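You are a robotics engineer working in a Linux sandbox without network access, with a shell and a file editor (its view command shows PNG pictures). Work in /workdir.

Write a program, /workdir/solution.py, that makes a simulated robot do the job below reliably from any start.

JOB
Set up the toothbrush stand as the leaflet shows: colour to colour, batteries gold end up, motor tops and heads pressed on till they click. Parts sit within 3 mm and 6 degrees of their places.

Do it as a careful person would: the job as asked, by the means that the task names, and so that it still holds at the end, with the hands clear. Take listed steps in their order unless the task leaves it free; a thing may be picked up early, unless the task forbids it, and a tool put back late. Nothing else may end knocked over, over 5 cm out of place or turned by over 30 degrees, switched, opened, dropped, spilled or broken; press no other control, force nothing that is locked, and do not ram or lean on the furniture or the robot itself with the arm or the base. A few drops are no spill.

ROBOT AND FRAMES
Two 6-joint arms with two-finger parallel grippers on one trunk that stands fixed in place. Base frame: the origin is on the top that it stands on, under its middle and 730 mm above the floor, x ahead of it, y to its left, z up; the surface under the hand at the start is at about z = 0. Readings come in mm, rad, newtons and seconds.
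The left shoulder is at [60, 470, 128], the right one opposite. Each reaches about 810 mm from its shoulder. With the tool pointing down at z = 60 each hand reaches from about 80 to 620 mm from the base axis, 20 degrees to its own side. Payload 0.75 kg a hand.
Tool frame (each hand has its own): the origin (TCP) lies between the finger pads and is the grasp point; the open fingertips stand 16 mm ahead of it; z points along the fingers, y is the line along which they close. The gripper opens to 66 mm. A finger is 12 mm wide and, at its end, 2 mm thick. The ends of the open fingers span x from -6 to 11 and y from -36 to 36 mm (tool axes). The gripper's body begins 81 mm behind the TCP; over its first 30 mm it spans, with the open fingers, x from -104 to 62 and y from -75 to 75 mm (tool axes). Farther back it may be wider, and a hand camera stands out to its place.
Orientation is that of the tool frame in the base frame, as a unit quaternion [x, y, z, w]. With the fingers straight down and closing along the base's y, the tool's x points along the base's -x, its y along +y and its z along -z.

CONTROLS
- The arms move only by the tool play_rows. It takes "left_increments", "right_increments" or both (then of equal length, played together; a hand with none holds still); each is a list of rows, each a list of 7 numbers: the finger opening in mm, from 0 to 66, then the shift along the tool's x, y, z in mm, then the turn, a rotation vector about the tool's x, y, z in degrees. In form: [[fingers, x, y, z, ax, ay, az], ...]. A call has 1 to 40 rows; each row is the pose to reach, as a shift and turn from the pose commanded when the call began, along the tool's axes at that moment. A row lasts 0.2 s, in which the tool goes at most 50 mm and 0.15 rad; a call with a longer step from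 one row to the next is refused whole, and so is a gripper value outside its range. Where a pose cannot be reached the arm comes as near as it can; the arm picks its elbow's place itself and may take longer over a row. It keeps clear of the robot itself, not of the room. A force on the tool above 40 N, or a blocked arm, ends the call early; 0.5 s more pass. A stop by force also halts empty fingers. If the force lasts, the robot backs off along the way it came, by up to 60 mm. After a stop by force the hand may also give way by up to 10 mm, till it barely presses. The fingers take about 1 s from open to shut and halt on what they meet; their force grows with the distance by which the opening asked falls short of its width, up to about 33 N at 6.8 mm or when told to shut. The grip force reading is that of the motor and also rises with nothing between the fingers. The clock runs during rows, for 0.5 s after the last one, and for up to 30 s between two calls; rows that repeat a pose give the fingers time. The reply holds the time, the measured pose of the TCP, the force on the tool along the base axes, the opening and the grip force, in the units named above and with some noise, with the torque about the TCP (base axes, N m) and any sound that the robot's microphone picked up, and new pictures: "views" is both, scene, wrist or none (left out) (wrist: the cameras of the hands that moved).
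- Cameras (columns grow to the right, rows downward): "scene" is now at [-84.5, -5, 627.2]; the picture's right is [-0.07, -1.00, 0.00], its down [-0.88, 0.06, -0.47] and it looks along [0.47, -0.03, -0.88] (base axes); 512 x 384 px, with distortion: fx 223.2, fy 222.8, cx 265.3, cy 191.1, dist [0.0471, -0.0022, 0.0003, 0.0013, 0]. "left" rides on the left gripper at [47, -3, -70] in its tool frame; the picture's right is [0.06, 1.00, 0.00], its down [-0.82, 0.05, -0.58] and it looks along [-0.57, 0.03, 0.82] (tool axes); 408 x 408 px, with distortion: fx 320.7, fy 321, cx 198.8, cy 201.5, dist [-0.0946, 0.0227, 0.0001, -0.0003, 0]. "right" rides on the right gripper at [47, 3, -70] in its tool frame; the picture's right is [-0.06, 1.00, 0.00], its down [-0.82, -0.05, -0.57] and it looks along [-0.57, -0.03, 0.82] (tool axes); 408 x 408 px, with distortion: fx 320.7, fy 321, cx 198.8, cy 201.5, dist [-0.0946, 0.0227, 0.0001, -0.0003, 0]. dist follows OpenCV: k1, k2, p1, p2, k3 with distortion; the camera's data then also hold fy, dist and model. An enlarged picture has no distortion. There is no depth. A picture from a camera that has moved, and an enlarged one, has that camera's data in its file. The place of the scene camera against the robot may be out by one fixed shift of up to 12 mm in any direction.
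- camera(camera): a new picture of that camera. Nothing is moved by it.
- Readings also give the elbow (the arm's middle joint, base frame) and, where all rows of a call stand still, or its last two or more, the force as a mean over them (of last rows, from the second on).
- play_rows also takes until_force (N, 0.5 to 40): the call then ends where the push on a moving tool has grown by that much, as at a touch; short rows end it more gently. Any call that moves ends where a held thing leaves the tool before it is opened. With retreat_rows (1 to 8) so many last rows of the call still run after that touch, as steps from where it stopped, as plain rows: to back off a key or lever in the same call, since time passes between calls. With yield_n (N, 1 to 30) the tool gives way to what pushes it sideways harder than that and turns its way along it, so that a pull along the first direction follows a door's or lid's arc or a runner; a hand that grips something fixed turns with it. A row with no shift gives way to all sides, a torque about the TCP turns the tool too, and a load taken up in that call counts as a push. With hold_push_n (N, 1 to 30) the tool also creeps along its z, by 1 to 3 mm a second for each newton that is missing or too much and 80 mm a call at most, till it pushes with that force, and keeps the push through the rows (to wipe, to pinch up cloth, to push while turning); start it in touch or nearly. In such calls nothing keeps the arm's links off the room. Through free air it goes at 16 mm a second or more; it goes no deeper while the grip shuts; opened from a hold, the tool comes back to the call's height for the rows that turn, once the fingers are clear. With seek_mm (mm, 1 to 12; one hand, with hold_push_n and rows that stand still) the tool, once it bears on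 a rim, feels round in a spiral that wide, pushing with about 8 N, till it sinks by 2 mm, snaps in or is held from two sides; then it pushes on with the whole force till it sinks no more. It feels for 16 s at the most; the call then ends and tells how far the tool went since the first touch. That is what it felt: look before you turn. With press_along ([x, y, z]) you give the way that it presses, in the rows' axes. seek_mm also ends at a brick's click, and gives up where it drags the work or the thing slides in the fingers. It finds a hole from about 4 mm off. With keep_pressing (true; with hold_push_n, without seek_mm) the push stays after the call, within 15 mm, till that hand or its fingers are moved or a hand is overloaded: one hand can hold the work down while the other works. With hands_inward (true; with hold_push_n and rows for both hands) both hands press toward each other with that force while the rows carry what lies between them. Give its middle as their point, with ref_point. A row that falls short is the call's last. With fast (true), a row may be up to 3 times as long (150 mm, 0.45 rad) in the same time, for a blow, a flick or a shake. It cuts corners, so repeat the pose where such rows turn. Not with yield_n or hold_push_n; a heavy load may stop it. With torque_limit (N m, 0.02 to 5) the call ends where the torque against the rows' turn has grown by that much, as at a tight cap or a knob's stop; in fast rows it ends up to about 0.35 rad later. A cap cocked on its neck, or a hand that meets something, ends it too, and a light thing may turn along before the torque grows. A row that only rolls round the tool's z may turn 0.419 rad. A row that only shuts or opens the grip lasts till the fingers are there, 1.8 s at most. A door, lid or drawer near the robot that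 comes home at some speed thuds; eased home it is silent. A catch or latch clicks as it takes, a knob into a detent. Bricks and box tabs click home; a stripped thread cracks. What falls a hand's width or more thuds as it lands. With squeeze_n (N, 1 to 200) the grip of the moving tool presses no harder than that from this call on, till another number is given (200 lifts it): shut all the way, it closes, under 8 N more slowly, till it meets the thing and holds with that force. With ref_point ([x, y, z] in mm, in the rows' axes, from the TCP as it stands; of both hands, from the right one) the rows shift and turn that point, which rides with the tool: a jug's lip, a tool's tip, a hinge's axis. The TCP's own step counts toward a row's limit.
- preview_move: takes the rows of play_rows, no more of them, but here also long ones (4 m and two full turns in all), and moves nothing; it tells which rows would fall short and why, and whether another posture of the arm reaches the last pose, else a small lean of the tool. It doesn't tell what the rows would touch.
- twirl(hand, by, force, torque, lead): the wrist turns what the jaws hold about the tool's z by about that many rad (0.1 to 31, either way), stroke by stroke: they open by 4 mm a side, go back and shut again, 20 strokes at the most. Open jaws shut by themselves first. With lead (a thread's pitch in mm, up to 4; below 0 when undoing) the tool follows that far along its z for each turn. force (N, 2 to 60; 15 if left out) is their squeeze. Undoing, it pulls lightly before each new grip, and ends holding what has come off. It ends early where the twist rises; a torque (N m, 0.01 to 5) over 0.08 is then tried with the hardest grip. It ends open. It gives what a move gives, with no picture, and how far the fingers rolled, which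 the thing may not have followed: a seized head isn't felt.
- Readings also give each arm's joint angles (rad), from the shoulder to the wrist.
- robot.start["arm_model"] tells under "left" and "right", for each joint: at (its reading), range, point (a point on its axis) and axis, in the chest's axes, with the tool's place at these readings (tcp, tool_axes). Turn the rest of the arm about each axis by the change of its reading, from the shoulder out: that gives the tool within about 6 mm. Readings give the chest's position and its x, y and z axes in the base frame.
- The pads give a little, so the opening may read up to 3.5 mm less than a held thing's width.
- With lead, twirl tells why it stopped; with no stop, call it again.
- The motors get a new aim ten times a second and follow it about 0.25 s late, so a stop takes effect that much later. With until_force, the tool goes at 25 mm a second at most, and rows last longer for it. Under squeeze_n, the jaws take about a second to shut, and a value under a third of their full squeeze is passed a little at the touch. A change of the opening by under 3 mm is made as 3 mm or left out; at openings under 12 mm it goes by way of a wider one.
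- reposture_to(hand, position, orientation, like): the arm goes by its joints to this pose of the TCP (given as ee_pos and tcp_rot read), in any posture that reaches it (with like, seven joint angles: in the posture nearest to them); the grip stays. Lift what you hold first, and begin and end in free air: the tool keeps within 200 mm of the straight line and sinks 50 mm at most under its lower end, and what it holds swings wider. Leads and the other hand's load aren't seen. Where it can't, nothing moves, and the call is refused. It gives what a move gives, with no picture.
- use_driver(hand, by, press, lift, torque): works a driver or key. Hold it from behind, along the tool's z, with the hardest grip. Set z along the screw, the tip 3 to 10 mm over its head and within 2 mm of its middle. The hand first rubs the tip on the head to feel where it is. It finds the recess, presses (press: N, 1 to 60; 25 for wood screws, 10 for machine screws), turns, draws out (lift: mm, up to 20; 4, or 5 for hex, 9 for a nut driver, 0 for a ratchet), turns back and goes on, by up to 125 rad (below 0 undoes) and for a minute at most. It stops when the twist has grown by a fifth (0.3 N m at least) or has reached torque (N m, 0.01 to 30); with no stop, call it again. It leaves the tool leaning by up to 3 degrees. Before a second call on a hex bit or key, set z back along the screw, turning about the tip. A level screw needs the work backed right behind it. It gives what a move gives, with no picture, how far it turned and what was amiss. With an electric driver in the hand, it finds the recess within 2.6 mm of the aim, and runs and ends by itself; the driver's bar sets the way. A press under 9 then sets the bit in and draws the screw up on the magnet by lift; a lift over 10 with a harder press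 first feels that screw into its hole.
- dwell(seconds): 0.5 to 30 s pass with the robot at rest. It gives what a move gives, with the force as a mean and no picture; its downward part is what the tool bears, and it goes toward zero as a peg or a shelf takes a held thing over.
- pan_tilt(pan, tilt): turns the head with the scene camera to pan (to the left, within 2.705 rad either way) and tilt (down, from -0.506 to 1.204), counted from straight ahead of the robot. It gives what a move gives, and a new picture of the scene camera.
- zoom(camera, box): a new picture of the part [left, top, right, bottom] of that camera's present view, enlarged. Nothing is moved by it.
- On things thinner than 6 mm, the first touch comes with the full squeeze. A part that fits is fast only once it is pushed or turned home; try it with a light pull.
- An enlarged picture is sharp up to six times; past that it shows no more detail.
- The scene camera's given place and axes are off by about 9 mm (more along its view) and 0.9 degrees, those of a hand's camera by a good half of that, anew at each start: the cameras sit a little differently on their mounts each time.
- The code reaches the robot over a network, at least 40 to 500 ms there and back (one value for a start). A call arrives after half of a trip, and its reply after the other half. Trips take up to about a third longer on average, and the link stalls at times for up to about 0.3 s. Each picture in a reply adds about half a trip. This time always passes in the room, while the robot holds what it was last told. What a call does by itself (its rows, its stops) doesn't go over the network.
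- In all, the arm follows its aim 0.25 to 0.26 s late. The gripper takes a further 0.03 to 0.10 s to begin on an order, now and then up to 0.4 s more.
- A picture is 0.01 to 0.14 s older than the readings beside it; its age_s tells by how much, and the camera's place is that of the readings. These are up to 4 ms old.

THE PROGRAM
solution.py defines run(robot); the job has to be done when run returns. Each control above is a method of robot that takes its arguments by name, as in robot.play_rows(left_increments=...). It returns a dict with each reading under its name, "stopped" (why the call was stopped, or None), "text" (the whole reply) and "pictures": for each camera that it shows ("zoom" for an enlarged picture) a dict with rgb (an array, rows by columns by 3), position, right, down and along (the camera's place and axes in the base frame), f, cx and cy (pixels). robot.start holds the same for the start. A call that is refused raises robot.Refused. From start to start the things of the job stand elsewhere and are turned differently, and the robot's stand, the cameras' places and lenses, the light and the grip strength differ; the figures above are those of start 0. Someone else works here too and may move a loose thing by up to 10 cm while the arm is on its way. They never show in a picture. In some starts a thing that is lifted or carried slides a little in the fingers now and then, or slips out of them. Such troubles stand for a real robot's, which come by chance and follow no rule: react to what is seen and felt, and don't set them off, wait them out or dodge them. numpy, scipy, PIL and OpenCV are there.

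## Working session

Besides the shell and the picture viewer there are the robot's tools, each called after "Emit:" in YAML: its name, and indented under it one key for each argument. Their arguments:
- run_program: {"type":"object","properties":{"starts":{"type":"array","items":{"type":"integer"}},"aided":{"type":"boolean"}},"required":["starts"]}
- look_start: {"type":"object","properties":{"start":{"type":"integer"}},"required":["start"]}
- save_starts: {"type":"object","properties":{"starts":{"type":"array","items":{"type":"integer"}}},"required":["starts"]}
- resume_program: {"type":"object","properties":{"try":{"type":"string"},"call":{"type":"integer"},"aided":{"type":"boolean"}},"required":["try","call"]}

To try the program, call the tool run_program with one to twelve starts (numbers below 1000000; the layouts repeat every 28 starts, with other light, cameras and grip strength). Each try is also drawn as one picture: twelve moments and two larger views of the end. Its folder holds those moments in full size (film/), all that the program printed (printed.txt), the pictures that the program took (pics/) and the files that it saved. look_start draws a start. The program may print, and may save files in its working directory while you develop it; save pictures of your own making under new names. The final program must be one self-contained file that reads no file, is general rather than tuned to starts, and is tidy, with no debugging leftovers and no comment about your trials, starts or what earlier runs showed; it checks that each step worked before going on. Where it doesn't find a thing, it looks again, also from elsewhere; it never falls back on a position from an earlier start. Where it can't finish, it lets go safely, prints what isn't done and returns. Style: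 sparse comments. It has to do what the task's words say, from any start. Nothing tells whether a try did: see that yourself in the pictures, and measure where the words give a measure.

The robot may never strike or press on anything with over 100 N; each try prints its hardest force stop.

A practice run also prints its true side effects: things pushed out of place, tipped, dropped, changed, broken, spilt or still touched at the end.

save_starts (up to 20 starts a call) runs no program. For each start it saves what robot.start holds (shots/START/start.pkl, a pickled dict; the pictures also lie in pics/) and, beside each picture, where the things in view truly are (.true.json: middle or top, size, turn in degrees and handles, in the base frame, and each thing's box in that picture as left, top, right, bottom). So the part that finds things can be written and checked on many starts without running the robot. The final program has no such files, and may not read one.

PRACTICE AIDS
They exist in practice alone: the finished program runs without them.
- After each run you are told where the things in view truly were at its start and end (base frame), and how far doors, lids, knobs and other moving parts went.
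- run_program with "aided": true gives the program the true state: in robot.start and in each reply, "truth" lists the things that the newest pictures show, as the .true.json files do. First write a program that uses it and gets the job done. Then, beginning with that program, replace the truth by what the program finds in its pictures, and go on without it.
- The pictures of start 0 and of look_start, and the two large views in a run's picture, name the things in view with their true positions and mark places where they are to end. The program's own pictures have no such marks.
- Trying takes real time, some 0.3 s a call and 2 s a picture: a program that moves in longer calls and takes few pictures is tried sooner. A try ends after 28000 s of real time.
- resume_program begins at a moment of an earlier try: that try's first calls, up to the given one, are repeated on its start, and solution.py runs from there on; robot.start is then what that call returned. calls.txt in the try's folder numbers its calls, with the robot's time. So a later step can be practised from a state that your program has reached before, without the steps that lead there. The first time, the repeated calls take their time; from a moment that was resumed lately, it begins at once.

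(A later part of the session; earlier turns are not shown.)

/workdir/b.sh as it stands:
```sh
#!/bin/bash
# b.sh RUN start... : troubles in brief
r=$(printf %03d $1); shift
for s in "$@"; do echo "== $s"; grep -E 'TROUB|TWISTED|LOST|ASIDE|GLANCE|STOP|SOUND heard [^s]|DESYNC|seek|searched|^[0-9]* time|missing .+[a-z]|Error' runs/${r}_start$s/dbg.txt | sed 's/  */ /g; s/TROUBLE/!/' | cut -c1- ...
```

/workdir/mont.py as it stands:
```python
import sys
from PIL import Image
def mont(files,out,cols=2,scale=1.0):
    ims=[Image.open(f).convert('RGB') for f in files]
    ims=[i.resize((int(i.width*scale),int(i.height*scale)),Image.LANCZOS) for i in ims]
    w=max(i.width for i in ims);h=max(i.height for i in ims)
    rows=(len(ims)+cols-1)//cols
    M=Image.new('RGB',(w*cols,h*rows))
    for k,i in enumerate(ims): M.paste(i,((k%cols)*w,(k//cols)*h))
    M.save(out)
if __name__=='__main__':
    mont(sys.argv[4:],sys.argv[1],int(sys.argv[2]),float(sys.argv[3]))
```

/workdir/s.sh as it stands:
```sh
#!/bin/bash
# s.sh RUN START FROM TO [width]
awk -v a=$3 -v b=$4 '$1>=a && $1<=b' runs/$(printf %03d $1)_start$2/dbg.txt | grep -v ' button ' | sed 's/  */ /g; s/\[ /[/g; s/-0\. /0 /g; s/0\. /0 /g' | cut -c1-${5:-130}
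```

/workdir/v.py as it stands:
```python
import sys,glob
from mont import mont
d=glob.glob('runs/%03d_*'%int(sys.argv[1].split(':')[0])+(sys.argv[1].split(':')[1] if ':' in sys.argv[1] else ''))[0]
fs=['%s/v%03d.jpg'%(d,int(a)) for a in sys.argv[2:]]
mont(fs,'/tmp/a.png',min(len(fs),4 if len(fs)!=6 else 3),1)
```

Emit:
run_program:
  starts: [8,19,14,10,6,7]

```text
start 8: the program ran to its end; ended at 1293 s after 809 calls; force stops 0; side effects: none; picture: runs/023_start8/film.png
truly, at the start (base frame, mm): red brush handle middle [274.0, 330.0, 47.0], turned -91.0 degrees; black brush battery middle [238.0, 362.0, 33.0], turned 37.0 degrees; yellow brush handle middle [277.0, 454.0, 47.0], turned 21.0 degrees; black brush battery middle [225.0, 426.0, 33.0], turned -118.0 degrees; green brush handle middle [378.0, 430.0, 47.0], turned 138.0 degrees; black brush battery middle [265.0, 392.0, 33.0], turned -111.0 degrees; blue brush handle middle [306.0, 384.0, 47.0], turned -174.0 degrees; black brush battery middle [291.0, 217.0, 25.0], turned -176.0 degrees; orange rinse beaker middle [439.0, 308.0, 26.0], turned -101.0 degrees; teal toothpaste tube middle [294.0, -237.0, 63.0], turned 174.0 degrees; red motor top middle [294.0, -193.0, 21.0], turned -65.0 degrees; red brush head middle [213.0, -261.0, 41.0], turned -90.0 degrees; yellow motor top middle [320.0, -44.0, 13.0], turned 92.0 degrees; yellow brush head middle [213.0, -207.0, 41.0], turned -90.0 degrees; green motor top middle [428.0, -165.0, 13.0], turned -117.0 degrees; green brush head middle [213.0, -153.0, 41.0], turned -90.0 degrees
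truly, at the end (base frame, mm): red brush handle middle [241.0, 161.0, 55.0], turned -88.0 degrees; yellow brush handle middle [241.0, 107.0, 55.0], turned -88.0 degrees; green brush handle middle [241.0, 53.0, 55.0], turned -90.0 degrees; blue brush handle middle [241.0, -1.0, 55.0], turned -89.0 degrees; orange rinse beaker middle [302.0, 134.0, 54.0], turned -152.0 degrees; teal toothpaste tube middle [303.0, 27.0, 71.0], turned -89.0 degrees; red motor top middle [241.0, 161.0, 124.0], turned -47.0 degrees; red brush head middle [240.0, 161.0, 171.0], turned -93.0 degrees; yellow motor top middle [241.0, 107.0, 124.0], turned 12.0 degrees; yellow brush head middle [239.0, 107.0, 171.0], turned -92.0 degrees; green motor top middle [241.0, 53.0, 124.0], turned -108.0 degrees; green brush head middle [240.0, 53.0, 171.0], turned -94.0 degrees; blue motor top middle [241.0, -1.0, 124.0], turned -58.0 degrees; blue brush head middle [239.0, -1.0, 171.0], turned -86.0 degrees; brush handle board middle [279.0, 357.0, 10.0], turned -91.0 degrees; brush head board middle [284.0, -179.0, 11.0], turned -90.0 degrees

start 19: the program ran to its end; ended at 1685 s after 799 calls; force stops 0; side effects: none; picture: runs/023_start19/film.png
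truly, at the start (base frame, mm): red brush handle middle [336.0, 331.0, 47.0], turned 168.0 degrees; black brush battery middle [310.0, 256.0, 33.0], turned 107.0 degrees; yellow brush handle middle [369.0, 434.0, 13.0], turned 3.0 degrees; black brush battery middle [277.0, 289.0, 33.0], turned 159.0 degrees; green brush handle middle [246.0, 125.0, 13.0], turned 0.0 degrees; black brush battery middle [289.0, 338.0, 33.0], turned 177.0 degrees; blue brush handle middle [315.0, 379.0, 47.0], turned 128.0 degrees; black brush battery middle [371.0, 176.0, 33.0], turned 3.0 degrees; orange rinse beaker middle [416.0, 307.0, 46.0], turned 41.0 degrees; teal toothpaste tube middle [361.0, -355.0, 55.0], turned -139.0 degrees; red motor top middle [476.0, -217.0, 13.0], turned -24.0 degrees; red brush head middle [263.0, -311.0, 41.0], turned -90.0 degrees; yellow motor top middle [490.0, -118.0, 13.0], turned -126.0 degrees; yellow brush head middle [263.0, -257.0, 41.0], turned -90.0 degrees; green motor top middle [347.0, -109.0, 16.0], turned 56.0 degrees; green brush head middle [263.0, -203.0, 41.0], turned -90.0 degrees
truly, at the end (base frame, mm): red brush handle middle [291.0, 111.0, 55.0], turned -90.0 degrees; black brush battery middle [291.0, 3.0, 83.0], turned 111.0 degrees; yellow brush handle middle [291.0, 57.0, 55.0], turned -90.0 degrees; black brush battery middle [291.0, 57.0, 83.0], turned 151.0 degrees; green brush handle middle [291.0, 3.0, 55.0], turned -90.0 degrees; black brush battery middle [291.0, 111.0, 83.0], turned 173.0 degrees; blue brush handle middle [291.0, -51.0, 55.0], turned -91.0 degrees; black brush battery middle [291.0, -51.0, 83.0], turned 8.0 degrees; orange rinse beaker middle [352.0, 84.0, 54.0], turned 30.0 degrees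; teal toothpaste tube middle [352.0, -24.0, 71.0], turned 90.0 degrees; red motor top middle [291.0, 111.0, 124.0], turned 57.0 degrees; red brush head middle [289.0, 110.0, 171.0], turned -91.0 degrees; yellow motor top middle [291.0, 57.0, 124.0], turned -41.0 degrees; yellow brush head middle [289.0, 57.0, 171.0], turned -90.0 degrees; green motor top middle [291.0, 3.0, 124.0], turned 167.0 degrees; green brush head middle [289.0, 3.0, 171.0], turned -89.0 degrees

start 14: the program ran to its end; ended at 1491 s after 792 calls; force stops 0; side effects: none; picture: runs/023_start14/film.png
truly, at the start (base frame, mm): red brush handle middle [316.0, 313.0, 47.0], turned 104.0 degrees; black brush battery middle [252.0, 208.0, 33.0], turned 151.0 degrees; yellow brush handle middle [224.0, 323.0, 47.0], turned -130.0 degrees; black brush battery middle [274.0, 379.0, 7.0], turned 7.0 degrees; green brush handle middle [372.0, 152.0, 47.0], turned 35.0 degrees; black brush battery middle [313.0, 254.0, 33.0], turned -161.0 degrees; blue brush handle middle [269.0, 267.0, 47.0], turned -83.0 degrees; black brush battery middle [237.0, 139.0, 33.0], turned -120.0 degrees; orange rinse beaker middle [372.0, 227.0, 46.0], turned -79.0 degrees; teal toothpaste tube middle [294.0, -359.0, 63.0], turned 16.0 degrees; red motor top middle [332.0, -175.0, 21.0], turned 127.0 degrees; red brush head middle [213.0, -361.0, 41.0], turned -90.0 degrees; yellow motor top middle [379.0, -359.0, 21.0], turned 17.0 degrees; yellow brush head middle [213.0, -307.0, 41.0], turned -90.0 degrees; green motor top middle [373.0, -256.0, 21.0], turned 91.0 degrees; green brush head middle [213.0, -253.0, 41.0], turned -90.0 degrees
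truly, at the end (base frame, mm): red brush handle middle [241.0, 61.0, 55.0], turned -89.0 degrees; black brush battery middle [241.0, 61.0, 83.0], turned 151.0 degrees; yellow brush handle middle [241.0, 7.0, 55.0], turned -91.0 degrees; green brush handle middle [241.0, -47.0, 55.0], turned -91.0 degrees; black brush battery middle [240.0, -47.0, 83.0], turned -154.0 degrees; blue brush handle middle [241.0, -101.0, 55.0], turned -90.0 degrees; orange rinse beaker middle [302.0, 34.0, 54.0], turned -83.0 degrees; teal toothpaste tube middle [302.0, -74.0, 71.0], turned -90.0 degrees; red motor top middle [241.0, 61.0, 124.0], turned -175.0 degrees; red brush head middle [239.0, 61.0, 171.0], turned -93.0 degrees; yellow motor top middle [241.0, 7.0, 124.0], turned -140.0 degrees; yellow brush head middle [239.0, 7.0, 171.0], turned -90.0 degrees; green motor top middle [241.0, -47.0, 124.0], turned -164.0 degrees; green brush head middle [239.0, -47.0, 171.0], turned -91.0 degrees; blue motor top middle [241.0, -101.0, 124.0], turned 57.0 degrees; blue brush head middle [239.0, -101.0, 171.0], turned -88.0 degrees

start 10: the program ran to its end; ended at 1996 s after 945 calls; force stops 0; side effects: none; picture: runs/023_start10/film.png
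truly, at the start (base frame, mm): red brush handle middle [234.0, 405.0, 13.0], turned 178.0 degrees; black brush battery middle [267.0, 215.0, 33.0], turned 151.0 degrees; yellow brush handle middle [353.0, 265.0, 47.0], turned 1.0 degrees; black brush battery middle [310.0, 307.0, 33.0], turned 3.0 degrees; green brush handle middle [316.0, 96.0, 27.0], turned -6.0 degrees; black brush battery middle [254.0, 317.0, 33.0], turned -76.0 degrees; blue brush handle middle [280.0, 267.0, 47.0], turned -90.0 degrees; black brush battery middle [357.0, 362.0, 25.0], turned -69.0 degrees; orange rinse beaker middle [369.0, 196.0, 46.0], turned 89.0 degrees; teal toothpaste tube middle [329.0, -279.0, 63.0], turned 162.0 degrees; red motor top middle [343.0, -212.0, 21.0], turned 58.0 degrees; red brush head middle [194.0, -365.0, 41.0], turned -95.0 degrees; yellow motor top middle [347.0, -350.0, 21.0], turned -164.0 degrees; yellow brush head middle [199.0, -311.0, 41.0], turned -95.0 degrees; green motor top middle [251.0, -198.0, 21.0], turned 176.0 degrees; green brush head middle [204.0, -257.0, 41.0], turned -95.0 degrees
truly, at the end (base frame, mm): red brush handle middle [241.0, 61.0, 55.0], turned -89.0 degrees; yellow brush handle middle [241.0, 7.0, 55.0], turned -95.0 degrees; black brush battery middle [241.0, 7.0, 83.0], turned -1.0 degrees; green brush handle middle [241.0, -46.0, 55.0], turned -88.0 degrees; blue brush handle middle [241.0, -101.0, 55.0], turned -93.0 degrees; orange rinse beaker middle [303.0, 35.0, 54.0], turned 85.0 degrees; teal toothpaste tube middle [302.0, -74.0, 71.0], turned 90.0 degrees; red motor top middle [241.0, 61.0, 124.0], turned -46.0 degrees; red brush head middle [240.0, 61.0, 171.0], turned -94.0 degrees; yellow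 motor top middle [241.0, 7.0, 124.0], turned -52.0 degrees; yellow brush head middle [240.0, 7.0, 171.0], turned -90.0 degrees; green motor top middle [241.0, -46.0, 124.0], turned 9.0 degrees; green brush head middle [239.0, -46.0, 171.0], turned -92.0 degrees; blue motor top middle [241.0, -101.0, 124.0], turned -169.0 degrees; blue brush head middle [239.0, -101.0, 171.0], turned -87.0 degrees; brush head board middle [274.0, -290.0, 11.0], turned -95.0 degrees

start 6: the program ran to its end; ended at 1257 s after 690 calls; force stops 0; side effects: none; picture: runs/023_start6/film.png
truly, at the start (base frame, mm): red brush handle middle [280.0, 313.0, 47.0], turned -90.0 degrees; black brush battery middle [232.0, 430.0, 33.0], turned -63.0 degrees; yellow brush handle middle [326.0, 498.0, 13.0], turned 173.0 degrees; black brush battery middle [351.0, 397.0, 33.0], turned -102.0 degrees; green brush handle middle [260.0, 235.0, 47.0], turned 28.0 degrees; black brush battery middle [283.0, 404.0, 33.0], turned -12.0 degrees; blue brush handle middle [280.0, 367.0, 47.0], turned -90.0 degrees; black brush battery middle [381.0, 253.0, 33.0], turned -174.0 degrees; orange rinse beaker middle [372.0, 329.0, 46.0], turned -99.0 degrees; teal toothpaste tube middle [162.0, -63.0, 55.0], turned -121.0 degrees; red motor top middle [391.0, -23.0, 13.0], turned -153.0 degrees; red brush head middle [222.0, -252.0, 41.0], turned -95.0 degrees; yellow motor top middle [455.0, -254.0, 13.0], turned 130.0 degrees; yellow brush head middle [227.0, -198.0, 41.0], turned -95.0 degrees; green motor top middle [309.0, -138.0, 21.0], turned -175.0 degrees; green brush head middle [232.0, -144.0, 41.0], turned -95.0 degrees
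truly, at the end (base frame, mm): red brush handle middle [241.0, 161.0, 55.0], turned -90.0 degrees; black brush battery middle [242.0, 0.0, 83.0], turned -65.0 degrees; yellow brush handle middle [241.0, 107.0, 55.0], turned -88.0 degrees; black brush battery middle [240.0, 161.0, 83.0], turned -109.0 degrees; green brush handle middle [241.0, 53.0, 55.0], turned -90.0 degrees; black brush battery middle [241.0, 106.0, 83.0], turned -16.0 degrees; blue brush handle middle [241.0, -1.0, 55.0], turned -90.0 degrees; black brush battery middle [240.0, 53.0, 83.0], turned -175.0 degrees; orange rinse beaker middle [302.0, 134.0, 54.0], turned -114.0 degrees; teal toothpaste tube middle [303.0, 27.0, 71.0], turned -89.0 degrees; red motor top middle [241.0, 161.0, 124.0], turned -93.0 degrees; red brush head middle [239.0, 161.0, 171.0], turned -94.0 degrees; yellow motor top middle [241.0, 107.0, 124.0], turned 178.0 degrees; yellow brush head middle [239.0, 107.0, 171.0], turned -92.0 degrees; green motor top middle [241.0, 53.0, 124.0], turned -132.0 degrees; green brush head middle [239.0, 53.0, 171.0], turned -90.0 degrees

start 7: the program ran to its end; ended at 1263 s after 704 calls; force stops 0; side effects: none; picture: runs/023_start7/film.png
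truly, at the start (base frame, mm): red brush handle middle [280.0, 213.0, 47.0], turned -90.0 degrees; black brush battery middle [243.0, 210.0, 33.0], turned 62.0 degrees; yellow brush handle middle [341.0, 328.0, 47.0], turned -30.0 degrees; black brush battery middle [263.0, 248.0, 33.0], turned 109.0 degrees; green brush handle middle [444.0, 314.0, 13.0], turned 87.0 degrees; black brush battery middle [227.0, 348.0, 33.0], turned 176.0 degrees; blue brush handle middle [284.0, 336.0, 47.0], turned -70.0 degrees; black brush battery middle [269.0, 120.0, 25.0], turned 82.0 degrees; orange rinse beaker middle [385.0, 180.0, 46.0], turned 137.0 degrees; teal toothpaste tube middle [285.0, -355.0, 63.0], turned -166.0 degrees; red motor top middle [342.0, -143.0, 13.0], turned 97.0 degrees; red brush head middle [213.0, -361.0, 41.0], turned -90.0 degrees; yellow motor top middle [359.0, -380.0, 21.0], turned -123.0 degrees; yellow brush head middle [213.0, -307.0, 41.0], turned -90.0 degrees; green motor top middle [381.0, -44.0, 13.0], turned 96.0 degrees; green brush head middle [213.0, -253.0, 41.0], turned -90.0 degrees
truly, at the end (base frame, mm): red brush handle middle [241.0, 61.0, 55.0], turned -91.0 degrees; yellow brush handle middle [241.0, 7.0, 55.0], turned -92.0 degrees; green brush handle middle [241.0, -47.0, 55.0], turned -89.0 degrees; blue brush handle middle [241.0, -101.0, 55.0], turned -91.0 degrees; black brush battery middle [241.0, -48.0, 83.0], turned 135.0 degrees; orange rinse beaker middle [302.0, 35.0, 54.0], turned 133.0 degrees; teal toothpaste tube middle [303.0, -73.0, 71.0], turned 90.0 degrees; red motor top middle [241.0, 61.0, 124.0], turned -84.0 degrees; red brush head middle [239.0, 61.0, 171.0], turned -91.0 degrees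; yellow motor top middle [241.0, 7.0, 124.0], turned -87.0 degrees; yellow brush head middle [240.0, 7.0, 171.0], turned -92.0 degrees; green motor top middle [241.0, -47.0, 124.0], turned 145.0 degrees; green brush head middle [240.0, -47.0, 171.0], turned -91.0 degrees; blue motor top middle [241.0, -101.0, 124.0], turned 145.0 degrees; blue brush head middle [239.0, -101.0, 171.0], turned -89.0 degrees; brush head board middle [286.0, -280.0, 11.0], turned -90.0 degrees
```

```bash
cd /workdir && ./b.sh 23 8 19 14 10 6 7; for s in 8 19 14 10 6 7; do echo == $s; grep -E 'PERCHED|REVIEW|SET [a-z]* head|twisted' runs/023_start$s/dbg.txt | sed 's/  */ /g' | cut -c1-260; done
```

```text
== 8
505 searched seat [ 0.4 -1.4 0.6 0.7] | (+1) 808 TWISTED yellow handle [-0.6 -4.7] [ 1.7 -3. ] | 809 time 1058 | 
== 19
203 STOPPED stopped in row 6 (left hand): the held thing left the tool; the commanded pose | 203 ! stopped in row 6 (left hand): the held thing left the tool; the commanded pose is no | 521 searched seat [ 1.6 -1.5 0.5 0.7] | 764 searched seat [ 0.2 -0.7 0.9 -1. ] | 799 time 1203 | 
== 14
441 searched seat [ 4.1 -0.4 2.1 -0.5] | 463 TWISTED blue handle [-4.4] [-0.3] | 574 SOUND heard thud, thud | 581 ! the yellow head has gone | 643 searched True 207 | 730 searched seat [ 0.8 -1.9 1.4 2.2] | 777 TWISTED red handle [5.2 1.2] [ 0.3 -4. ] | 791 TWISTED red handle [ 0.3 -4. ] [ 0.8 -3.4] | 792 time 1217 | 
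== 10
51 ASIDE green handle | 496 searched seat [ 3.5 -2.1 2.3 -0.1] | 651 TWISTED blue handle [-5.5] [6.3] | 668 TWISTED green handle [-1.8 -4. ] [ 0.4 -1.6] | 681 TWISTED blue handle [6.] [0.5] | 786 TWISTED yellow handle [-6.8] [-1.4] | 891 searched seat [ 0.7 -1.6 1.3 1.8] | 944 TWISTED yellow handle [-1.5 6.4] [-3.8 2.4] | 945 time 1441 | 
== 6
406 searched seat [ 2.6 -1.8 3. 0.2] | 546 TWISTED green handle [-5.6 -2.2] [-0.8 1.4] | (+1) 689 TWISTED yellow handle [-1.6 -4.1] [ 1.5 -1.5] | 690 time 1028 | 
== 7
17 survey 1 missing ['battery'] | 242 seek battery False 81 | (+3) 250 seek battery True 85 | 256 GLANCE battery 87 | 256 ! the battery has been moved | 270 LOST battery | 470 searched seat [ 1.8 -1.3 0.1 0.3] | (+1) 704 time 1016 | 
== 8
511 REVIEW [('tube', '0.5', '0.7'), ('red handle', '-1.5', '1.4'), ('yellow handle', '0.7', '1.2'), ('green handle', '-1.5', '1.4'), ('blue handle', '1.2', '1.5')]
541 SET blue head [0.7 4.5 0.6 0.3] False
551 PERCHED blue head [0.5 6.3 1.4 0.2]
571 SET blue head [ 0.1 -0. 0.3 -0.6] True
604 SET green head [0.7 5.6 2. 0.9] False
614 PERCHED green head [ 0.5 6.5 0.5 -1.8]
623 twisted [ 0.2 -0.3 0. -0.1 -0.1 -0. ]
629 SET green head [ 0.1 -0.1 0.2 0.7] True
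665 SET yellow head [1.2 5.9 1.3 0. ] False
671 PERCHED yellow head [0.3 6.4 0.6 1.6]
680 twisted [ 0.1 0.1 0. -0. -0.1 0.4]
686 SET yellow head [ 0.2 0.1 0.5 -0.1] True
729 SET red head [1.7 2.6 1.2 0.4] False
735 PERCHED red head [ 0.4 5.5 0.7 -1.9]
744 twisted [-0.4 0.8 -0.1 0.1 0.1 -0.1]
750 SET red head [ 0.2 -0. 0.5 0.8] True
795 REVIEW [('tube', '1.3', '0.5'), ('red handle', '0.5', '0.8'), ('yellow handle', '-0.6', '0.7'), ('green handle', '0.8', '0.9'), ('blue handle', '1.7', '0.9'), ('red head', '-2.7', '0.7'), ('yellow head', '-4.7', '0.7'), ('green head', '-1.9', '0.7'), ('blu
804 twisted [-0.1 0.2 -0.1 0.1 -0.3 -0.4]
== 19
528 REVIEW [('tube', '1.0', '0.8'), ('red handle', '0.5', '1.4'), ('yellow handle', '-0.6', '1.1'), ('green handle', '0.1', '1.4'), ('blue handle', '1.0', '1.5')]
550 SET blue head [ 0.7 2.8 0.2 -0.5] False
559 PERCHED blue head [0.3 4.7 0.5 0.4]
574 SET blue head [ 0.1 -0. 0.4 0.1] True
596 SET green head [1.3 3.6 1.2 0.1] False
608 PERCHED green head [0.3 5.6 0.7 0.2]
627 SET green head [ 0.1 -0.1 0.2 -0.1] True
654 SET yellow head [1.3 4.8 0.8 0.2] False
664 PERCHED yellow head [0.2 6.9 2. 0.7]
679 SET yellow head [ 0.2 -0.1 0.4 0.5] True
729 SET red head [0.3 3.5 0.3 0.2] False
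735 PERCHED red head [0.3 4.4 0.5 0.4]
749 SET red head [ 0.2 -0.2 0.5 1.3] True
798 REVIEW [('tube', '0.5', '0.6'), ('red handle', '0.8', '1.0'), ('yellow handle', '-1.3', '0.9'), ('green handle', '0.1', '0.9'), ('blue handle', '-1.1', '0.9'), ('red head', '-0.1', '0.7'), ('yellow head', '-0.6', '0.6'), ('green head', '-0.2', '0.7'), ('bl
== 14
449 REVIEW [('tube', '-0.1', '0.7'), ('red handle', '0.7', '1.5'), ('yellow handle', '-0.0', '1.1'), ('green handle', '-0.8', '1.4'), ('blue handle', '-4.4', '1.4')]
458 twisted [ 0.2 0.2 -0.2 -0.2 -0. 0.1]
485 SET green head [ 1.8 1.5 0.7 -0.2] False
494 PERCHED green head [2.9 2.5 3. 1.9]
513 SET green head [ 0.1 -0.1 0.2 -2.8] True
535 SET blue head [ 1.1 1.8 0.3 -0.2] False
541 PERCHED blue head [ 0.1 5.5 1.5 -0.1]
555 SET blue head [ 0.1 -0.1 0.2 -0.1] True
576 SET yellow head [2.5 9.5 1.1 0.1] False
616 SET red head [ 2.3 3.2 1.4 -1.6] False
624 PERCHED red head [ 0.1 5.9 0.7 -2.8]
635 twisted [-0.1 -0.2 0. 0. 0.1 -0.1]
641 SET red head [ 0.1 -0. 0.2 0.4] True
686 SET yellow head [0.7 2.1 0.5 0.1] False
697 PERCHED yellow head [0.3 5. 0.7 1.7]
709 twisted [-0.3 0.1 0.1 -0. -0.3 0.1]
715 SET yellow head [ 0.2 -0.1 0.5 0.3] True
762 REVIEW [('tube', '0.5', '0.6'), ('red handle', '5.2', '0.8'), ('yellow handle', '-1.8', '0.7'), ('green handle', '-0.9', '0.7'), ('blue handle', '0.8', '0.7'), ('red head', '1.2', '0.7'), ('yellow head', '0.3', '0.8'), ('green head', '-0.7', '0.8'), ('blue
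772 twisted [-0.6 -0.3 -0.4 0. 0.1 0.1]
786 twisted [ 0. 0.4 -0. -0. -0.1 -0.4]
== 10
504 REVIEW [('tube', '0.2', '0.7'), ('red handle', '-0.2', '1.5'), ('yellow handle', '0.2', '1.1'), ('green handle', '0.5', '1.3'), ('blue handle', '-2.0', '1.4')]
541 SET green head [0.9 3.5 1. 0. ] False
548 PERCHED green head [0.4 6.2 1.6 1.4]
560 twisted [-0.2 0.2 -0.2 0. 0. 0.1]
566 SET green head [ 0.2 -0. 0.4 -0.8] True
624 SET blue head [ 1.4 1.9 1.8 -0.1] False
633 PERCHED blue head [ 0.1 5.2 0.4 -0. ]
646 twisted [-0.5 -0.8 -0.2 -0. 0. 0.1]
663 twisted [-0.3 0. -0.1 -0.2 -0.1 -0.1]
677 twisted [ 0.3 0.2 -0. 0.4 0.1 -0.1]
698 twisted [-0.3 0. 0.1 -0.1 0.1 -0. ]
704 SET blue head [ 0.1 0. 0.4 -0.2] True
733 SET yellow head [0.9 4.5 2.3 0.9] False
745 PERCHED yellow head [ 0.8 6.6 3.7 14.1]
757 twisted [-0.2 -0. 2.6 0.2 -0.2 -0.1]
760 SET yellow head [ 1.2 5.8 5.3 -0.3] False
770 PERCHED yellow head [ 1. 6.5 4.6 -2.7]
781 twisted [ 0.7 1.2 0.1 0.1 -0.2 -0.1]
804 twisted [ 0.4 -0. -0.1 -0.4 0.1 0.2]
810 SET yellow head [0.2 0. 0.4 2. ] True
855 SET red head [ 0.8 1.5 0.2 -0. ] False
861 PERCHED red head [ 0.4 4.7 0.9 -1.1]
870 twisted [ 0.2 -0.2 0.1 -0.2 -0.1 0.1]
876 SET red head [ 0.2 -0. 0.3 0.3] True
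929 REVIEW [('tube', '0.2', '0.6'), ('red handle', '1.8', '0.9'), ('yellow handle', '-1.5', '0.7'), ('green handle', '2.0', '0.7'), ('blue handle', '-2.8', '0.7'), ('red head', '-3.2', '0.7'), ('yellow head', '6.4', '2.1'), ('green head', '-1.6', '0.8'), ('blu
940 twisted [ 0.4 -0.6 -0.1 0. 0. -0.1]
== 6
413 REVIEW [('tube', '0.4', '0.8'), ('red handle', '0.5', '1.3'), ('yellow handle', '-0.1', '1.1'), ('green handle', '-1.3', '1.4'), ('blue handle', '0.1', '1.4')]
436 SET blue head [1.7 3.3 0.8 0. ] False
446 PERCHED blue head [ 0.1 5.5 0.6 -0.1]
461 SET blue head [ 0.1 0.1 0.3 -0.1] True
480 SET green head [1.4 4.4 1.5 0.2] False
487 PERCHED green head [0.2 6.2 0.6 2.3]
497 twisted [ 0. -0.7 0.3 -0.2 0.1 0.1]
503 SET green head [ 0. -0.1 0.2 -0.1] True
525 SET yellow head [2.1 5.9 1. 0.3] False
533 PERCHED yellow head [ 0.4 6.9 0.6 -0.5]
542 twisted [-0. 0.3 -0.1 0.3 -0.1 -0. ]
561 SET yellow head [ 0.1 -0.1 0.2 -1. ] True
612 SET red head [ 1. 4.8 2.3 -0. ] False
618 PERCHED red head [ 0.7 4.9 1.4 -0.2]
633 SET red head [ 0.2 -0.1 0.4 0.2] True
676 REVIEW [('tube', '0.9', '0.6'), ('red handle', '-0.0', '0.8'), ('yellow handle', '-1.6', '0.6'), ('green handle', '-0.7', '0.7'), ('blue handle', '-1.1', '0.7'), ('red head', '-3.3', '0.6'), ('yellow head', '-4.1', '0.7'), ('green head', '0.6', '0.7'), ('b
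685 twisted [ 0. -0. -0. 0.2 -0.1 -0.3]
== 7
478 REVIEW [('tube', '0.5', '0.8'), ('red handle', '-0.4', '1.5'), ('yellow handle', '0.2', '1.2'), ('green handle', '0.6', '1.3'), ('blue handle', '1.1', '1.4')]
497 SET green head [ 1.5 2.2 0.6 -0.3] False
506 PERCHED green head [0.3 5. 0.3 0.4]
521 SET green head [ 0.1 -0. 0.3 -0.5] True
541 SET blue head [1.2 1.6 0.9 0.6] False
549 PERCHED blue head [0.2 4.8 0.4 0.1]
563 SET blue head [ 0.1 -0.1 0.2 -0.2] True
582 SET yellow head [1.5 3.6 0.7 0. ] False
589 PERCHED yellow head [0.4 5.5 0.2 0.9]
598 twisted [-0.2 0.1 -0. 0.1 -0.3 -0.2]
604 SET yellow head [ 0.2 -0.2 0.2 0.4] True
630 SET red head [ 0.5 7.2 0.2 -0.4] False
637 PERCHED red head [0.2 6.7 1. 0.8]
648 twisted [ 0.5 -0.7 -0. -0.1 -0.2 -0.1]
654 SET red head [ 0.2 -0.1 0.4 0.3] True
703 REVIEW [('tube', '0.8', '0.6'), ('red handle', '0.7', '0.9'), ('yellow handle', '-1.6', '0.7'), ('green handle', '1.3', '0.7'), ('blue handle', '0.7', '0.8'), ('red head', '-0.4', '0.6'), ('yellow head', '-1.3', '0.7'), ('green head', '-0.6', '0.7'), ('blu
```

```bash
cd /workdir && ./s.sh 23 6 562 640 150; ls runs/023_start6/state* | tr '\n' ' '
```

```text
565 v183 True d [0.8 4.1 1.3 -0.1 -0.1 -0.7] cam 3.9 n2
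565 plan red head cost 6.9 right tilt 0 at 10 room 7.9
565 hover at 75
567 v184 True d [0.1 0.8 0.1 -0.5 0.1 0.3] cam 1.2 n1
570 v185 True d [0.2 0.2 0.3 -0.4 0.1 0.2] cam 0.7 n1
571 at grasp [-0.3 0.2 -0.3 -0.1 0 0.2]
572 closed 11.5 want 11.8 29.1
574 v186 True d [0 0.1 0.4 -1. 0.7 -1.7] cam 0.0 n1
574 goes to 4 [145. -5. 0.] left 5.8
576 v187 True d [-0.1 -0.2 0.1 0 -0.1 0.1] cam 3.3 n2
578 v188 True d [0 0.1 -0.1 -0.1 0.1 0 ] cam 0.0 n1
578 hover [2.7 -1.9 6.1 -0.2 0 -0.2]
580 v189 True d [0 0 -0.1 -0.1 0 0 ] cam 0.0 n1
580 hover [2.1 -2. 5.6 -0.3 0.1 -0.3]
582 v190 True d [0 0 0 0 0 -0.] cam 0.0 n1
582 hover [1.1 -0.8 5.6 -0.1 -0.3 0.1]
583 entered [-0.7 0 -0.4 -0.1 -0.1 0 ] [1.2 -0.8 5.2]
586 v191 True d [1.1 -1.3 1.9 -0.8 0.4 -1.1] cam 2.6 n2
586 ===== red head 865s
586 plan red head cost 0.9 left tilt 0 at 10 room 7.6
586 hover at 75
590 v192 True d [0.9 1.1 -0.6 0.9 -0.6 0.1] cam 0.7 n2
590 plan red head cost 0.9 left tilt 0 at 10 room 7.2
590 hover at 75
593 v193 True d [0.5 -0.4 -0.3 0.6 0 0.3] cam 1.0 n1
596 v194 True d [0.1 -0.3 -0.1 0.3 0.1 0.3] cam 0.3 n1
596 at grasp [0.3 0.8 0.5 0 -0.3 0.5]
597 closed 11.5 want 11.8 29.1
599 v195 True d [0.2 -0.5 0.3 1.4 0.1 -10.8] cam 0.0 n1
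599 goes to 0 [244. 159.3 138.4] left 0.0
601 v196 True d [0 0 0 0 0 -0.4] cam 0.3 n7
603 v197 True d [0 0 0 0 0 -0.2] cam 0.2 n6
603 hover [-2.1 0.4 18.7 0 0 -0.3]
605 v198 True d [0 0 0 0 0 -0.] cam 0.3 n6
605 hover [-1. 0.5 20 0.2 0.2 -0.1]
607 v199 True d [0 0 0 0 0 0.] cam 0.2 n6
607 hover [0.4 0.6 19.4 0.2 -0.1 0 ]
608 entered [0.3 -0.9 8.6 -0.6 -0.3 -0.1] [1.2 -3.4 7.2]
609 down [1.3 -1.8 5. -0.8 -0.5 0 ] [0.3 -2. 10 ]
612 v200 True d [0.4 1.7 0.1 0.1 2.5 0 ] cam 0.3 n9 GONE beaker
612 SET red head [1. 4.8 2.3 0 ] False
614 v201 True d [0.2 -0.2 0.1 -0.3 0 -1.3] cam 0.7 n11
616 v202 True d [0.1 -0.1 -0.2 0 0 0 ] cam 0.1 n11
618 v203 True d [-0.4 -0.3 -0.3 0.5 -0.6 1. ] cam 0.6 n14
618 PERCHED red head [0.7 4.9 1.4 -0.2]
618 ===== red head 917s
618 plan red head cost 0.3 left tilt 0 at 10 room 15.1
618 hover at 75
621 v204 True d [-1. 1.4 -0.1 0.1 -0.5 0.1] cam 1.5 n10 GONE beaker
621 plan red head cost 0.2 left tilt 0 at 10 room 15.3
621 hover at 75
623 v205 True d [0.2 -0.4 0.5 0.2 -0.1 0 ] cam 0.7 n9 GONE beaker
625 v206 True d [-0.1 0 0 0.2 0 0 ] cam 0.1 n7 GONE beaker
626 at grasp [0.2 0.5 0.8 0.1 0.2 0 ]
627 closed 11.2 want 11.8 29.1
628 press 6 [-0.6 1. 4.4 0.2 0.9 -0.2] [-0.8 1.2 9. ]
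629 press 10 [-0.9 1.7 3.2 0.4 1.1 -0.2] [-1.2 2.9 11.2]
630 SOUND heard snap
630 press 14 [-1. 1.5 -0.6 0.5 1.3 -0.2] [0 -2.2 13.3]
633 v207 True d [0.8 -0.2 0.4 0.1 0.4 0.3] cam 0.4 n12 GONE beaker
633 SET red head [0.2 -0.1 0.4 0.2] True
633 ===== stand 941s
runs/023_start6/state100.pkl runs/023_start6/state120.pkl runs/023_start6/state140.pkl runs/023_start6/state160.pkl runs/023_start6/state183.pkl runs/023_start6/state203.pkl runs/023_start6/state223.pkl runs/023_start6/state243.pkl runs/023_start6/state263.pkl runs/023_start6/state28.pkl runs/023_start6/state291.pkl runs/023_start6/state317.pkl runs/023_start6/state341.pkl runs/023_start6/state363.pkl runs/023_start6/state391.pkl runs/023_start6/state413.pkl runs/023_start6/state446.pkl runs/023_start6/state461.pkl runs/023_start6/state487.pkl runs/023_start6/state50.pkl runs/023_start6/state503.pkl runs/023_start6/state533.pkl runs/023_start6/state546.pkl runs/023_start6/state561.pkl runs/023_start6/state586.pkl runs/023_start6/state618.pkl runs/023_start6/state633.pkl runs/023_start6/state676.pkl runs/023_start6/state690.pkl runs/023_start6/state75.pkl 
```

```bash
cd /workdir && ./s.sh 23 14 556 582 150; cat src/07_hand.py
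```

```text
558 v181 True d [1.7 2. 1.5 0.2 -0.2 -0.6] cam 2.2 n4
558 plan yellow head cost 1.6 right tilt 0 at 10 room 7.9
558 hover at 75
561 v182 True d [0.4 0.8 -0.2 -0.2 0.2 -0.1] cam 1.1 n1
563 v183 True d [0.2 0.3 0 -0.3 0.2 0.1] cam 0.7 n1
564 at grasp [0.7 -0.2 0.2 -0.1 0.4 -0.1]
565 closed 11.6 want 11.8 24.4
567 v184 True d [0.2 0.4 0.1 -1.4 0.6 -1.8] cam 0.2 n2
567 goes to 0 [245.4 5.7 138.4] left 0.0
569 v185 True d [0 0 -0.1 0 0 -0.3] cam 1.2 n9
571 v186 True d [0 0 0 0 0 -0.1] cam 0.4 n8
571 hover [-0.7 -0.3 17.2 -0.2 -0.2 0 ]
572 entered [0.3 1.2 9.1 0.2 -0.2 0 ] [5. 14.5 5.2]
573 down [0.9 2.4 7. 0.9 -0.5 0 ] [4.2 13.2 9.1]
574 SOUND heard thud, thud
576 v187 False d [0.1 -0.1 0 0 0 0 ] cam 0.2 n6 GONE yellow head beaker
576 SET yellow head [2.5 9.5 1.1 0.1] False
578 v188 None d [-0.6 0.4 0.6 0 0 0 ] cam 0.9 n12
581 v189 False d [-0.1 0.1 0.8 0.1 0.1 0 ] cam 0.9 n11 GONE yellow head
581 TROUBLE the yellow head has gone
# Moving a hand and taking pictures.

FULL_OPENING = 66.0
STIFFNESS = np.array([87, 265, 227, 45, 75, 25]) * 1000.0  # of the joints, in N mm per rad


class Stopped(Trouble):
    """The robot ended a move early."""


def weight_levers(q):
    """The torque of the arm's own weight on each joint, in units of about 1 N m."""
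    frames = links(q)
    elbow, wrist, tool = frames[2][:3, 3], frames[3][:3, 3], frames[6][:3, 3]
    masses = [(1, 0.8, elbow / 2), (3, 0.9, (elbow + wrist) / 2), (6, 1.0, 0.6 * wrist + 0.4 * tool)]
    motion = twists(q)
    return sum(-0.00981 * mass * (motion[2] + np.cross(motion[3:].T, at)[:, 2]) * (np.arange(6) < n + 1)
               for n, mass, at in masses)


class Lag:
    """Learns how far each joint rests from its command: sag, a bias and a band of friction."""

    def __init__(self):
        self.terms = np.array([[0, 0, 0.2], [0.12, 0, 0.55], [0.14, 0, 0.45],
                               [0.5, 0, 0.15], [0.3, 0, 0.15], [0, 0, 0.3]]) * DEG
        self.P = np.array([np.diag(np.array([sag, 0.2, 0.12]) * DEG) ** 2
                           for sag in (0, 0.04, 0.04, 0.3, 0.3, 0)])

    @staticmethod
    def features(q, way):
        return np.c_[weight_levers(q), np.ones(6), -way]

    def at(self, q, way):
        return (self.terms * self.features(q, way)).sum(1)

    def learn(self, q, way, lag):
        self.P[:, 1, 1] += (0.07 * DEG) ** 2
        x = self.features(q, way)
        Px = (self.P @ x[..., None])[..., 0]
        gain = Px / ((Px * x).sum(1) + (0.08 * DEG) ** 2)[:, None] * (np.abs(way) > 0.9)[:, None]
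        self.terms += gain * np.clip(lag - self.at(q, way), -0.6 * DEG, 0.6 * DEG)[:, None]
        self.P -= gain[:, :, None] * Px[:, None]


class Hand(Arm):
    def __init__(self, belief, robot, side):
        super().__init__(belief, robot.start, side)
        self.robot, self.pair = robot, [self]
        self.lag = Lag()
        self.aim = None
        self.grip = self.width = FULL_OPENING
        self.park = pose(DOWN, (250, self.sign * 470, 270))

    def call(self, name, **arguments):
        try:
            reply = getattr(self.robot, name)(**arguments)
        except self.robot.Refused as refusal:
            self.aim = None
            raise Stopped(refusal) from None
        if self.held and any(word in str(reply.get("heard")) for word in ("snap", "click")):
            self.held.clicked = True
        if name != "zoom":
            for hand in self.pair:
                hand.read(reply)
        return reply

    def resync(self):
        """Makes the commanded pose known by commanding the present one outright."""
        aim = self.mount @ links(self.q - self.lag.at(self.q, np.zeros(6)))[-1]
        self.call("reposture_to", hand=self.side, position=aim[:3, 3].tolist(),
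                  orientation=Rotation.from_matrix(aim[:3, :3]).as_quat().tolist())
        self.aim = aim

    def play(self, aims, grips, **options):
        """Plays poses for the motors, each with an opening."""
        lead = difference(self.aim, aims[0])
        count = int(max(np.linalg.norm(lead[:3]) / 45, np.linalg.norm(lead[3:]) / 0.14))
        if count:
            shares = np.arange(1, count + 1)[:, None] / (count + 1)
            aims, grips = np.vstack([nudged(self.aim, shares * lead), aims]), np.r_[[self.grip] * count, grips]
        for first in range(0, len(aims), 40):
            steps = inverse(self.aim) @ aims[first:first + 40]
            rows = np.c_[np.clip(grips[first:first + 40], 0, FULL_OPENING), steps[:, :3, 3],
                         turn_of(steps[:, :3, :3]) / DEG]
            reply = self.call("play_rows", **{self.side + "_increments": rows.tolist()}, **options)
            self.aim, self.grip = aims[first:first + 40][-1], rows[-1, 0]
            if reply["stopped"] or "out of reach" in reply["text"]:
                self.aim = None
                raise Stopped(reply["stopped"] or "out of reach")
        return reply

    def drive(self, path, speed=1.0, grip=None, free=True):
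        """Goes through joint readings, with the commands set off by the expected lag."""
        if self.aim is None:
            self.resync()
        path = np.vstack([self.q, np.clip(path, LOW + 2 * DEG, HIGH - 2 * DEG)])
        steps = (lambda T: inverse(T[:-1]) @ T[1:])(links(path)[-1])
        lengths = np.max([np.linalg.norm(steps[:, :3, 3], axis=1) / 36,
                          np.linalg.norm(turn_of(steps[:, :3, :3]), axis=1) / 0.11,
                          np.abs(np.diff(path, axis=0)).max(1) / 0.16], 0) / speed + 1e-6
        lengths *= np.interp(path[1:, 2], [STRETCHED, 1.0], [2.2, 1])
        total = lengths.sum()
        pace = np.ones(int(total + 1 + 1.4 * (total > 1)))
        pace[[0, -1]] = 0.3
        way, aims, before = np.zeros(6), [], self.q
        for s in np.cumsum(pace) / pace.sum() * total:
            q = np.array([np.interp(s, np.r_[0, np.cumsum(lengths)], column) for column in path.T])
            way = np.clip(way + (q - before) / (0.04 * DEG), -1, 1)
            aims.append(q - self.lag.at(q, way))
            before = q
        grip = self.grip if grip is None else grip
        aims.append(aims[-1])
        reply = self.play(self.mount @ links(np.array(aims))[-1], np.full(len(aims), grip))
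        lag = wrap(self.q - aims[-1])
        if np.abs(lag - self.lag.at(self.q, way)).max() > 5 * DEG:
            note('DESYNC', lag / DEG)  #D
            self.aim = None
            raise Stopped("the " + self.side + " hand does not follow")
        if free:
            self.lag.learn(self.q, way, lag)
        return reply

    def push(self, q, at, force):
        """Stays at the readings q and bears down on the point `at` with about that force."""
        motion = twists(q + self.offset())
        lever = motion[2] + np.cross(motion[3:].T, point(inverse(self.parent.pose()), at))[:, 2]
        torque = -force * lever
        aim = q - self.lag.at(q, np.clip(torque / 1000, -1, 1)) + torque / STIFFNESS
        if self.aim is None:
            self.resync()
        self.play(self.mount @ links(np.array([aim] * 3))[-1], [self.grip] * 3)

    def feel_down(self, depth):
        """Sinks by up to that depth, until the tool meets something."""
        if self.aim is None:
            self.resync()
        aims = moved(self.aim, -EZ * np.arange(0, depth + 5, 5)[:, None])
        self.play(aims, np.full(len(aims), self.grip), until_force=8)

    def line(self, T, start=None):
        """Joint readings along the straight way to a true pose."""
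        start = self.pose() if start is None else start
        step = difference(start, T)
        count = 1 + int(max(np.linalg.norm(step[:3]) / 12, np.linalg.norm(step[3:]) / 0.08))
        return self.solve(nudged(start, np.linspace(0, 1, count + 1)[1:, None] * step))

    def error(self, T, at=np.zeros(3)):
        """How far the tool's point `at` and its axes are from where T would have them."""
        return (np.linalg.norm(point(T, at) - point(self.pose(), at)),
                np.linalg.norm(difference(self.pose(), T)[3:]))

    def settle(self, T, within=0.7, at=np.zeros(3), speed=0.5):
        for _ in range(6):
            far, turned = self.error(T, at)
            if far < within and turned < within * DEG:
                return True
            self.drive(self.line(T), speed)
        return self.error(T, at)[0] < 2 * within

    def set_grip(self, opening, **options):
        if self.aim is None:
            self.resync()
        aim = self.mount @ links(self.q - self.lag.at(self.q, np.zeros(6)))[-1]
        return self.play(np.array([aim] * 4), [self.grip] + [opening] * 3, **options)

    def view(self, at=None, zoom=1.0):
        """A picture from the hand's camera, enlarged about a point of the base frame."""
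        f, centre = self.lens
        size = np.array(self.robot.start["pictures"][self.side]["rgb"].shape[1::-1])
        half = size / zoom / 2
        if at is not None:
            seen = point(inverse(self.camera.pose()), at)
            centre = centre + f * seen[:2] / max(seen[2], 1)
        centre = np.clip(centre, half, size - half)
        box_ = np.r_[centre - half, centre + half].tolist()
        picture = self.call("zoom", camera=self.side, box=box_)["pictures"]["zoom"]
        self.set_reading(seen_from(picture) @ inverse(self.eye))
        return View(self.camera, picture["rgb"], picture["f"], (picture["cx"], picture["cy"]))


class Head(Frame):
    """The scene camera, turned once to where it has the whole table in view."""

    def __init__(self, belief, robot):
        self.robot = robot
        self.wide = robot.pan_tilt(pan=0.15, tilt=1.0)["pictures"]["scene"]
        super().__init__(belief, None, seen_from(self.wide), spread(8, 0.8))

    def view(self, points, f=1100):
        """An enlarged view that takes in the points, stitched from as many pictures as needed."""
        seen = apply(inverse(self.pose()), points)
        seen = (seen[:, :2] / seen[:, 2:]).clip([-1, -0.55], [1, 0.55]) * f
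        wide = self.wide
        tile = np.array(wide["rgb"].shape[1::-1])
        count = np.ceil((np.ptp(seen, axis=0) + 60 * (f < 1000)) / (tile - 24)).astype(int).clip(1)
        size = count * (tile - 24)
        centre = size / 2 - (seen.min(0) + seen.max(0)) / 2
        whole = np.zeros((size[1], size[0], 3), np.float32)
        for place in itertools.product(*map(range, count)):
            ray = ((np.array(place) + 0.5) * (tile - 24) - centre) / f
            k1, k2 = wide["dist"][:2]
            at = wide["f"] * ray * (1 + k1 * (ray @ ray) + k2 * (ray @ ray) ** 2) + (wide["cx"], wide["cy"])
            half = tile * wide["f"] / f / 2
            at = np.clip(at, half, tile - half)
            picture = self.robot.zoom(camera="scene", box=np.r_[at - half, at + half].tolist())["pictures"]["zoom"]
            scale = f / picture["f"]
            to_whole = np.c_[np.eye(2) * scale, centre - scale * np.array([picture["cx"], picture["cy"]])]
            layer = cv2.warpAffine(np.float32(picture["rgb"]) + 1, to_whole, tuple(size),
                                   flags=cv2.INTER_LINEAR, borderValue=(np.nan,) * 3)
            new = ~np.isnan(layer[..., 0])
            shared = new & (whole[..., 0] > 0)
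            gain = whole[shared].mean(0) / layer[shared].mean(0) if shared.sum() > 200 else 1
            whole[new] = layer[new] * gain
        return View(self, np.uint8(whole.clip(0, 255)), f, centre)
```

```bash
cd /workdir && python3 v.py 23:14 185 186 187 188
```

```text
(no output)
```

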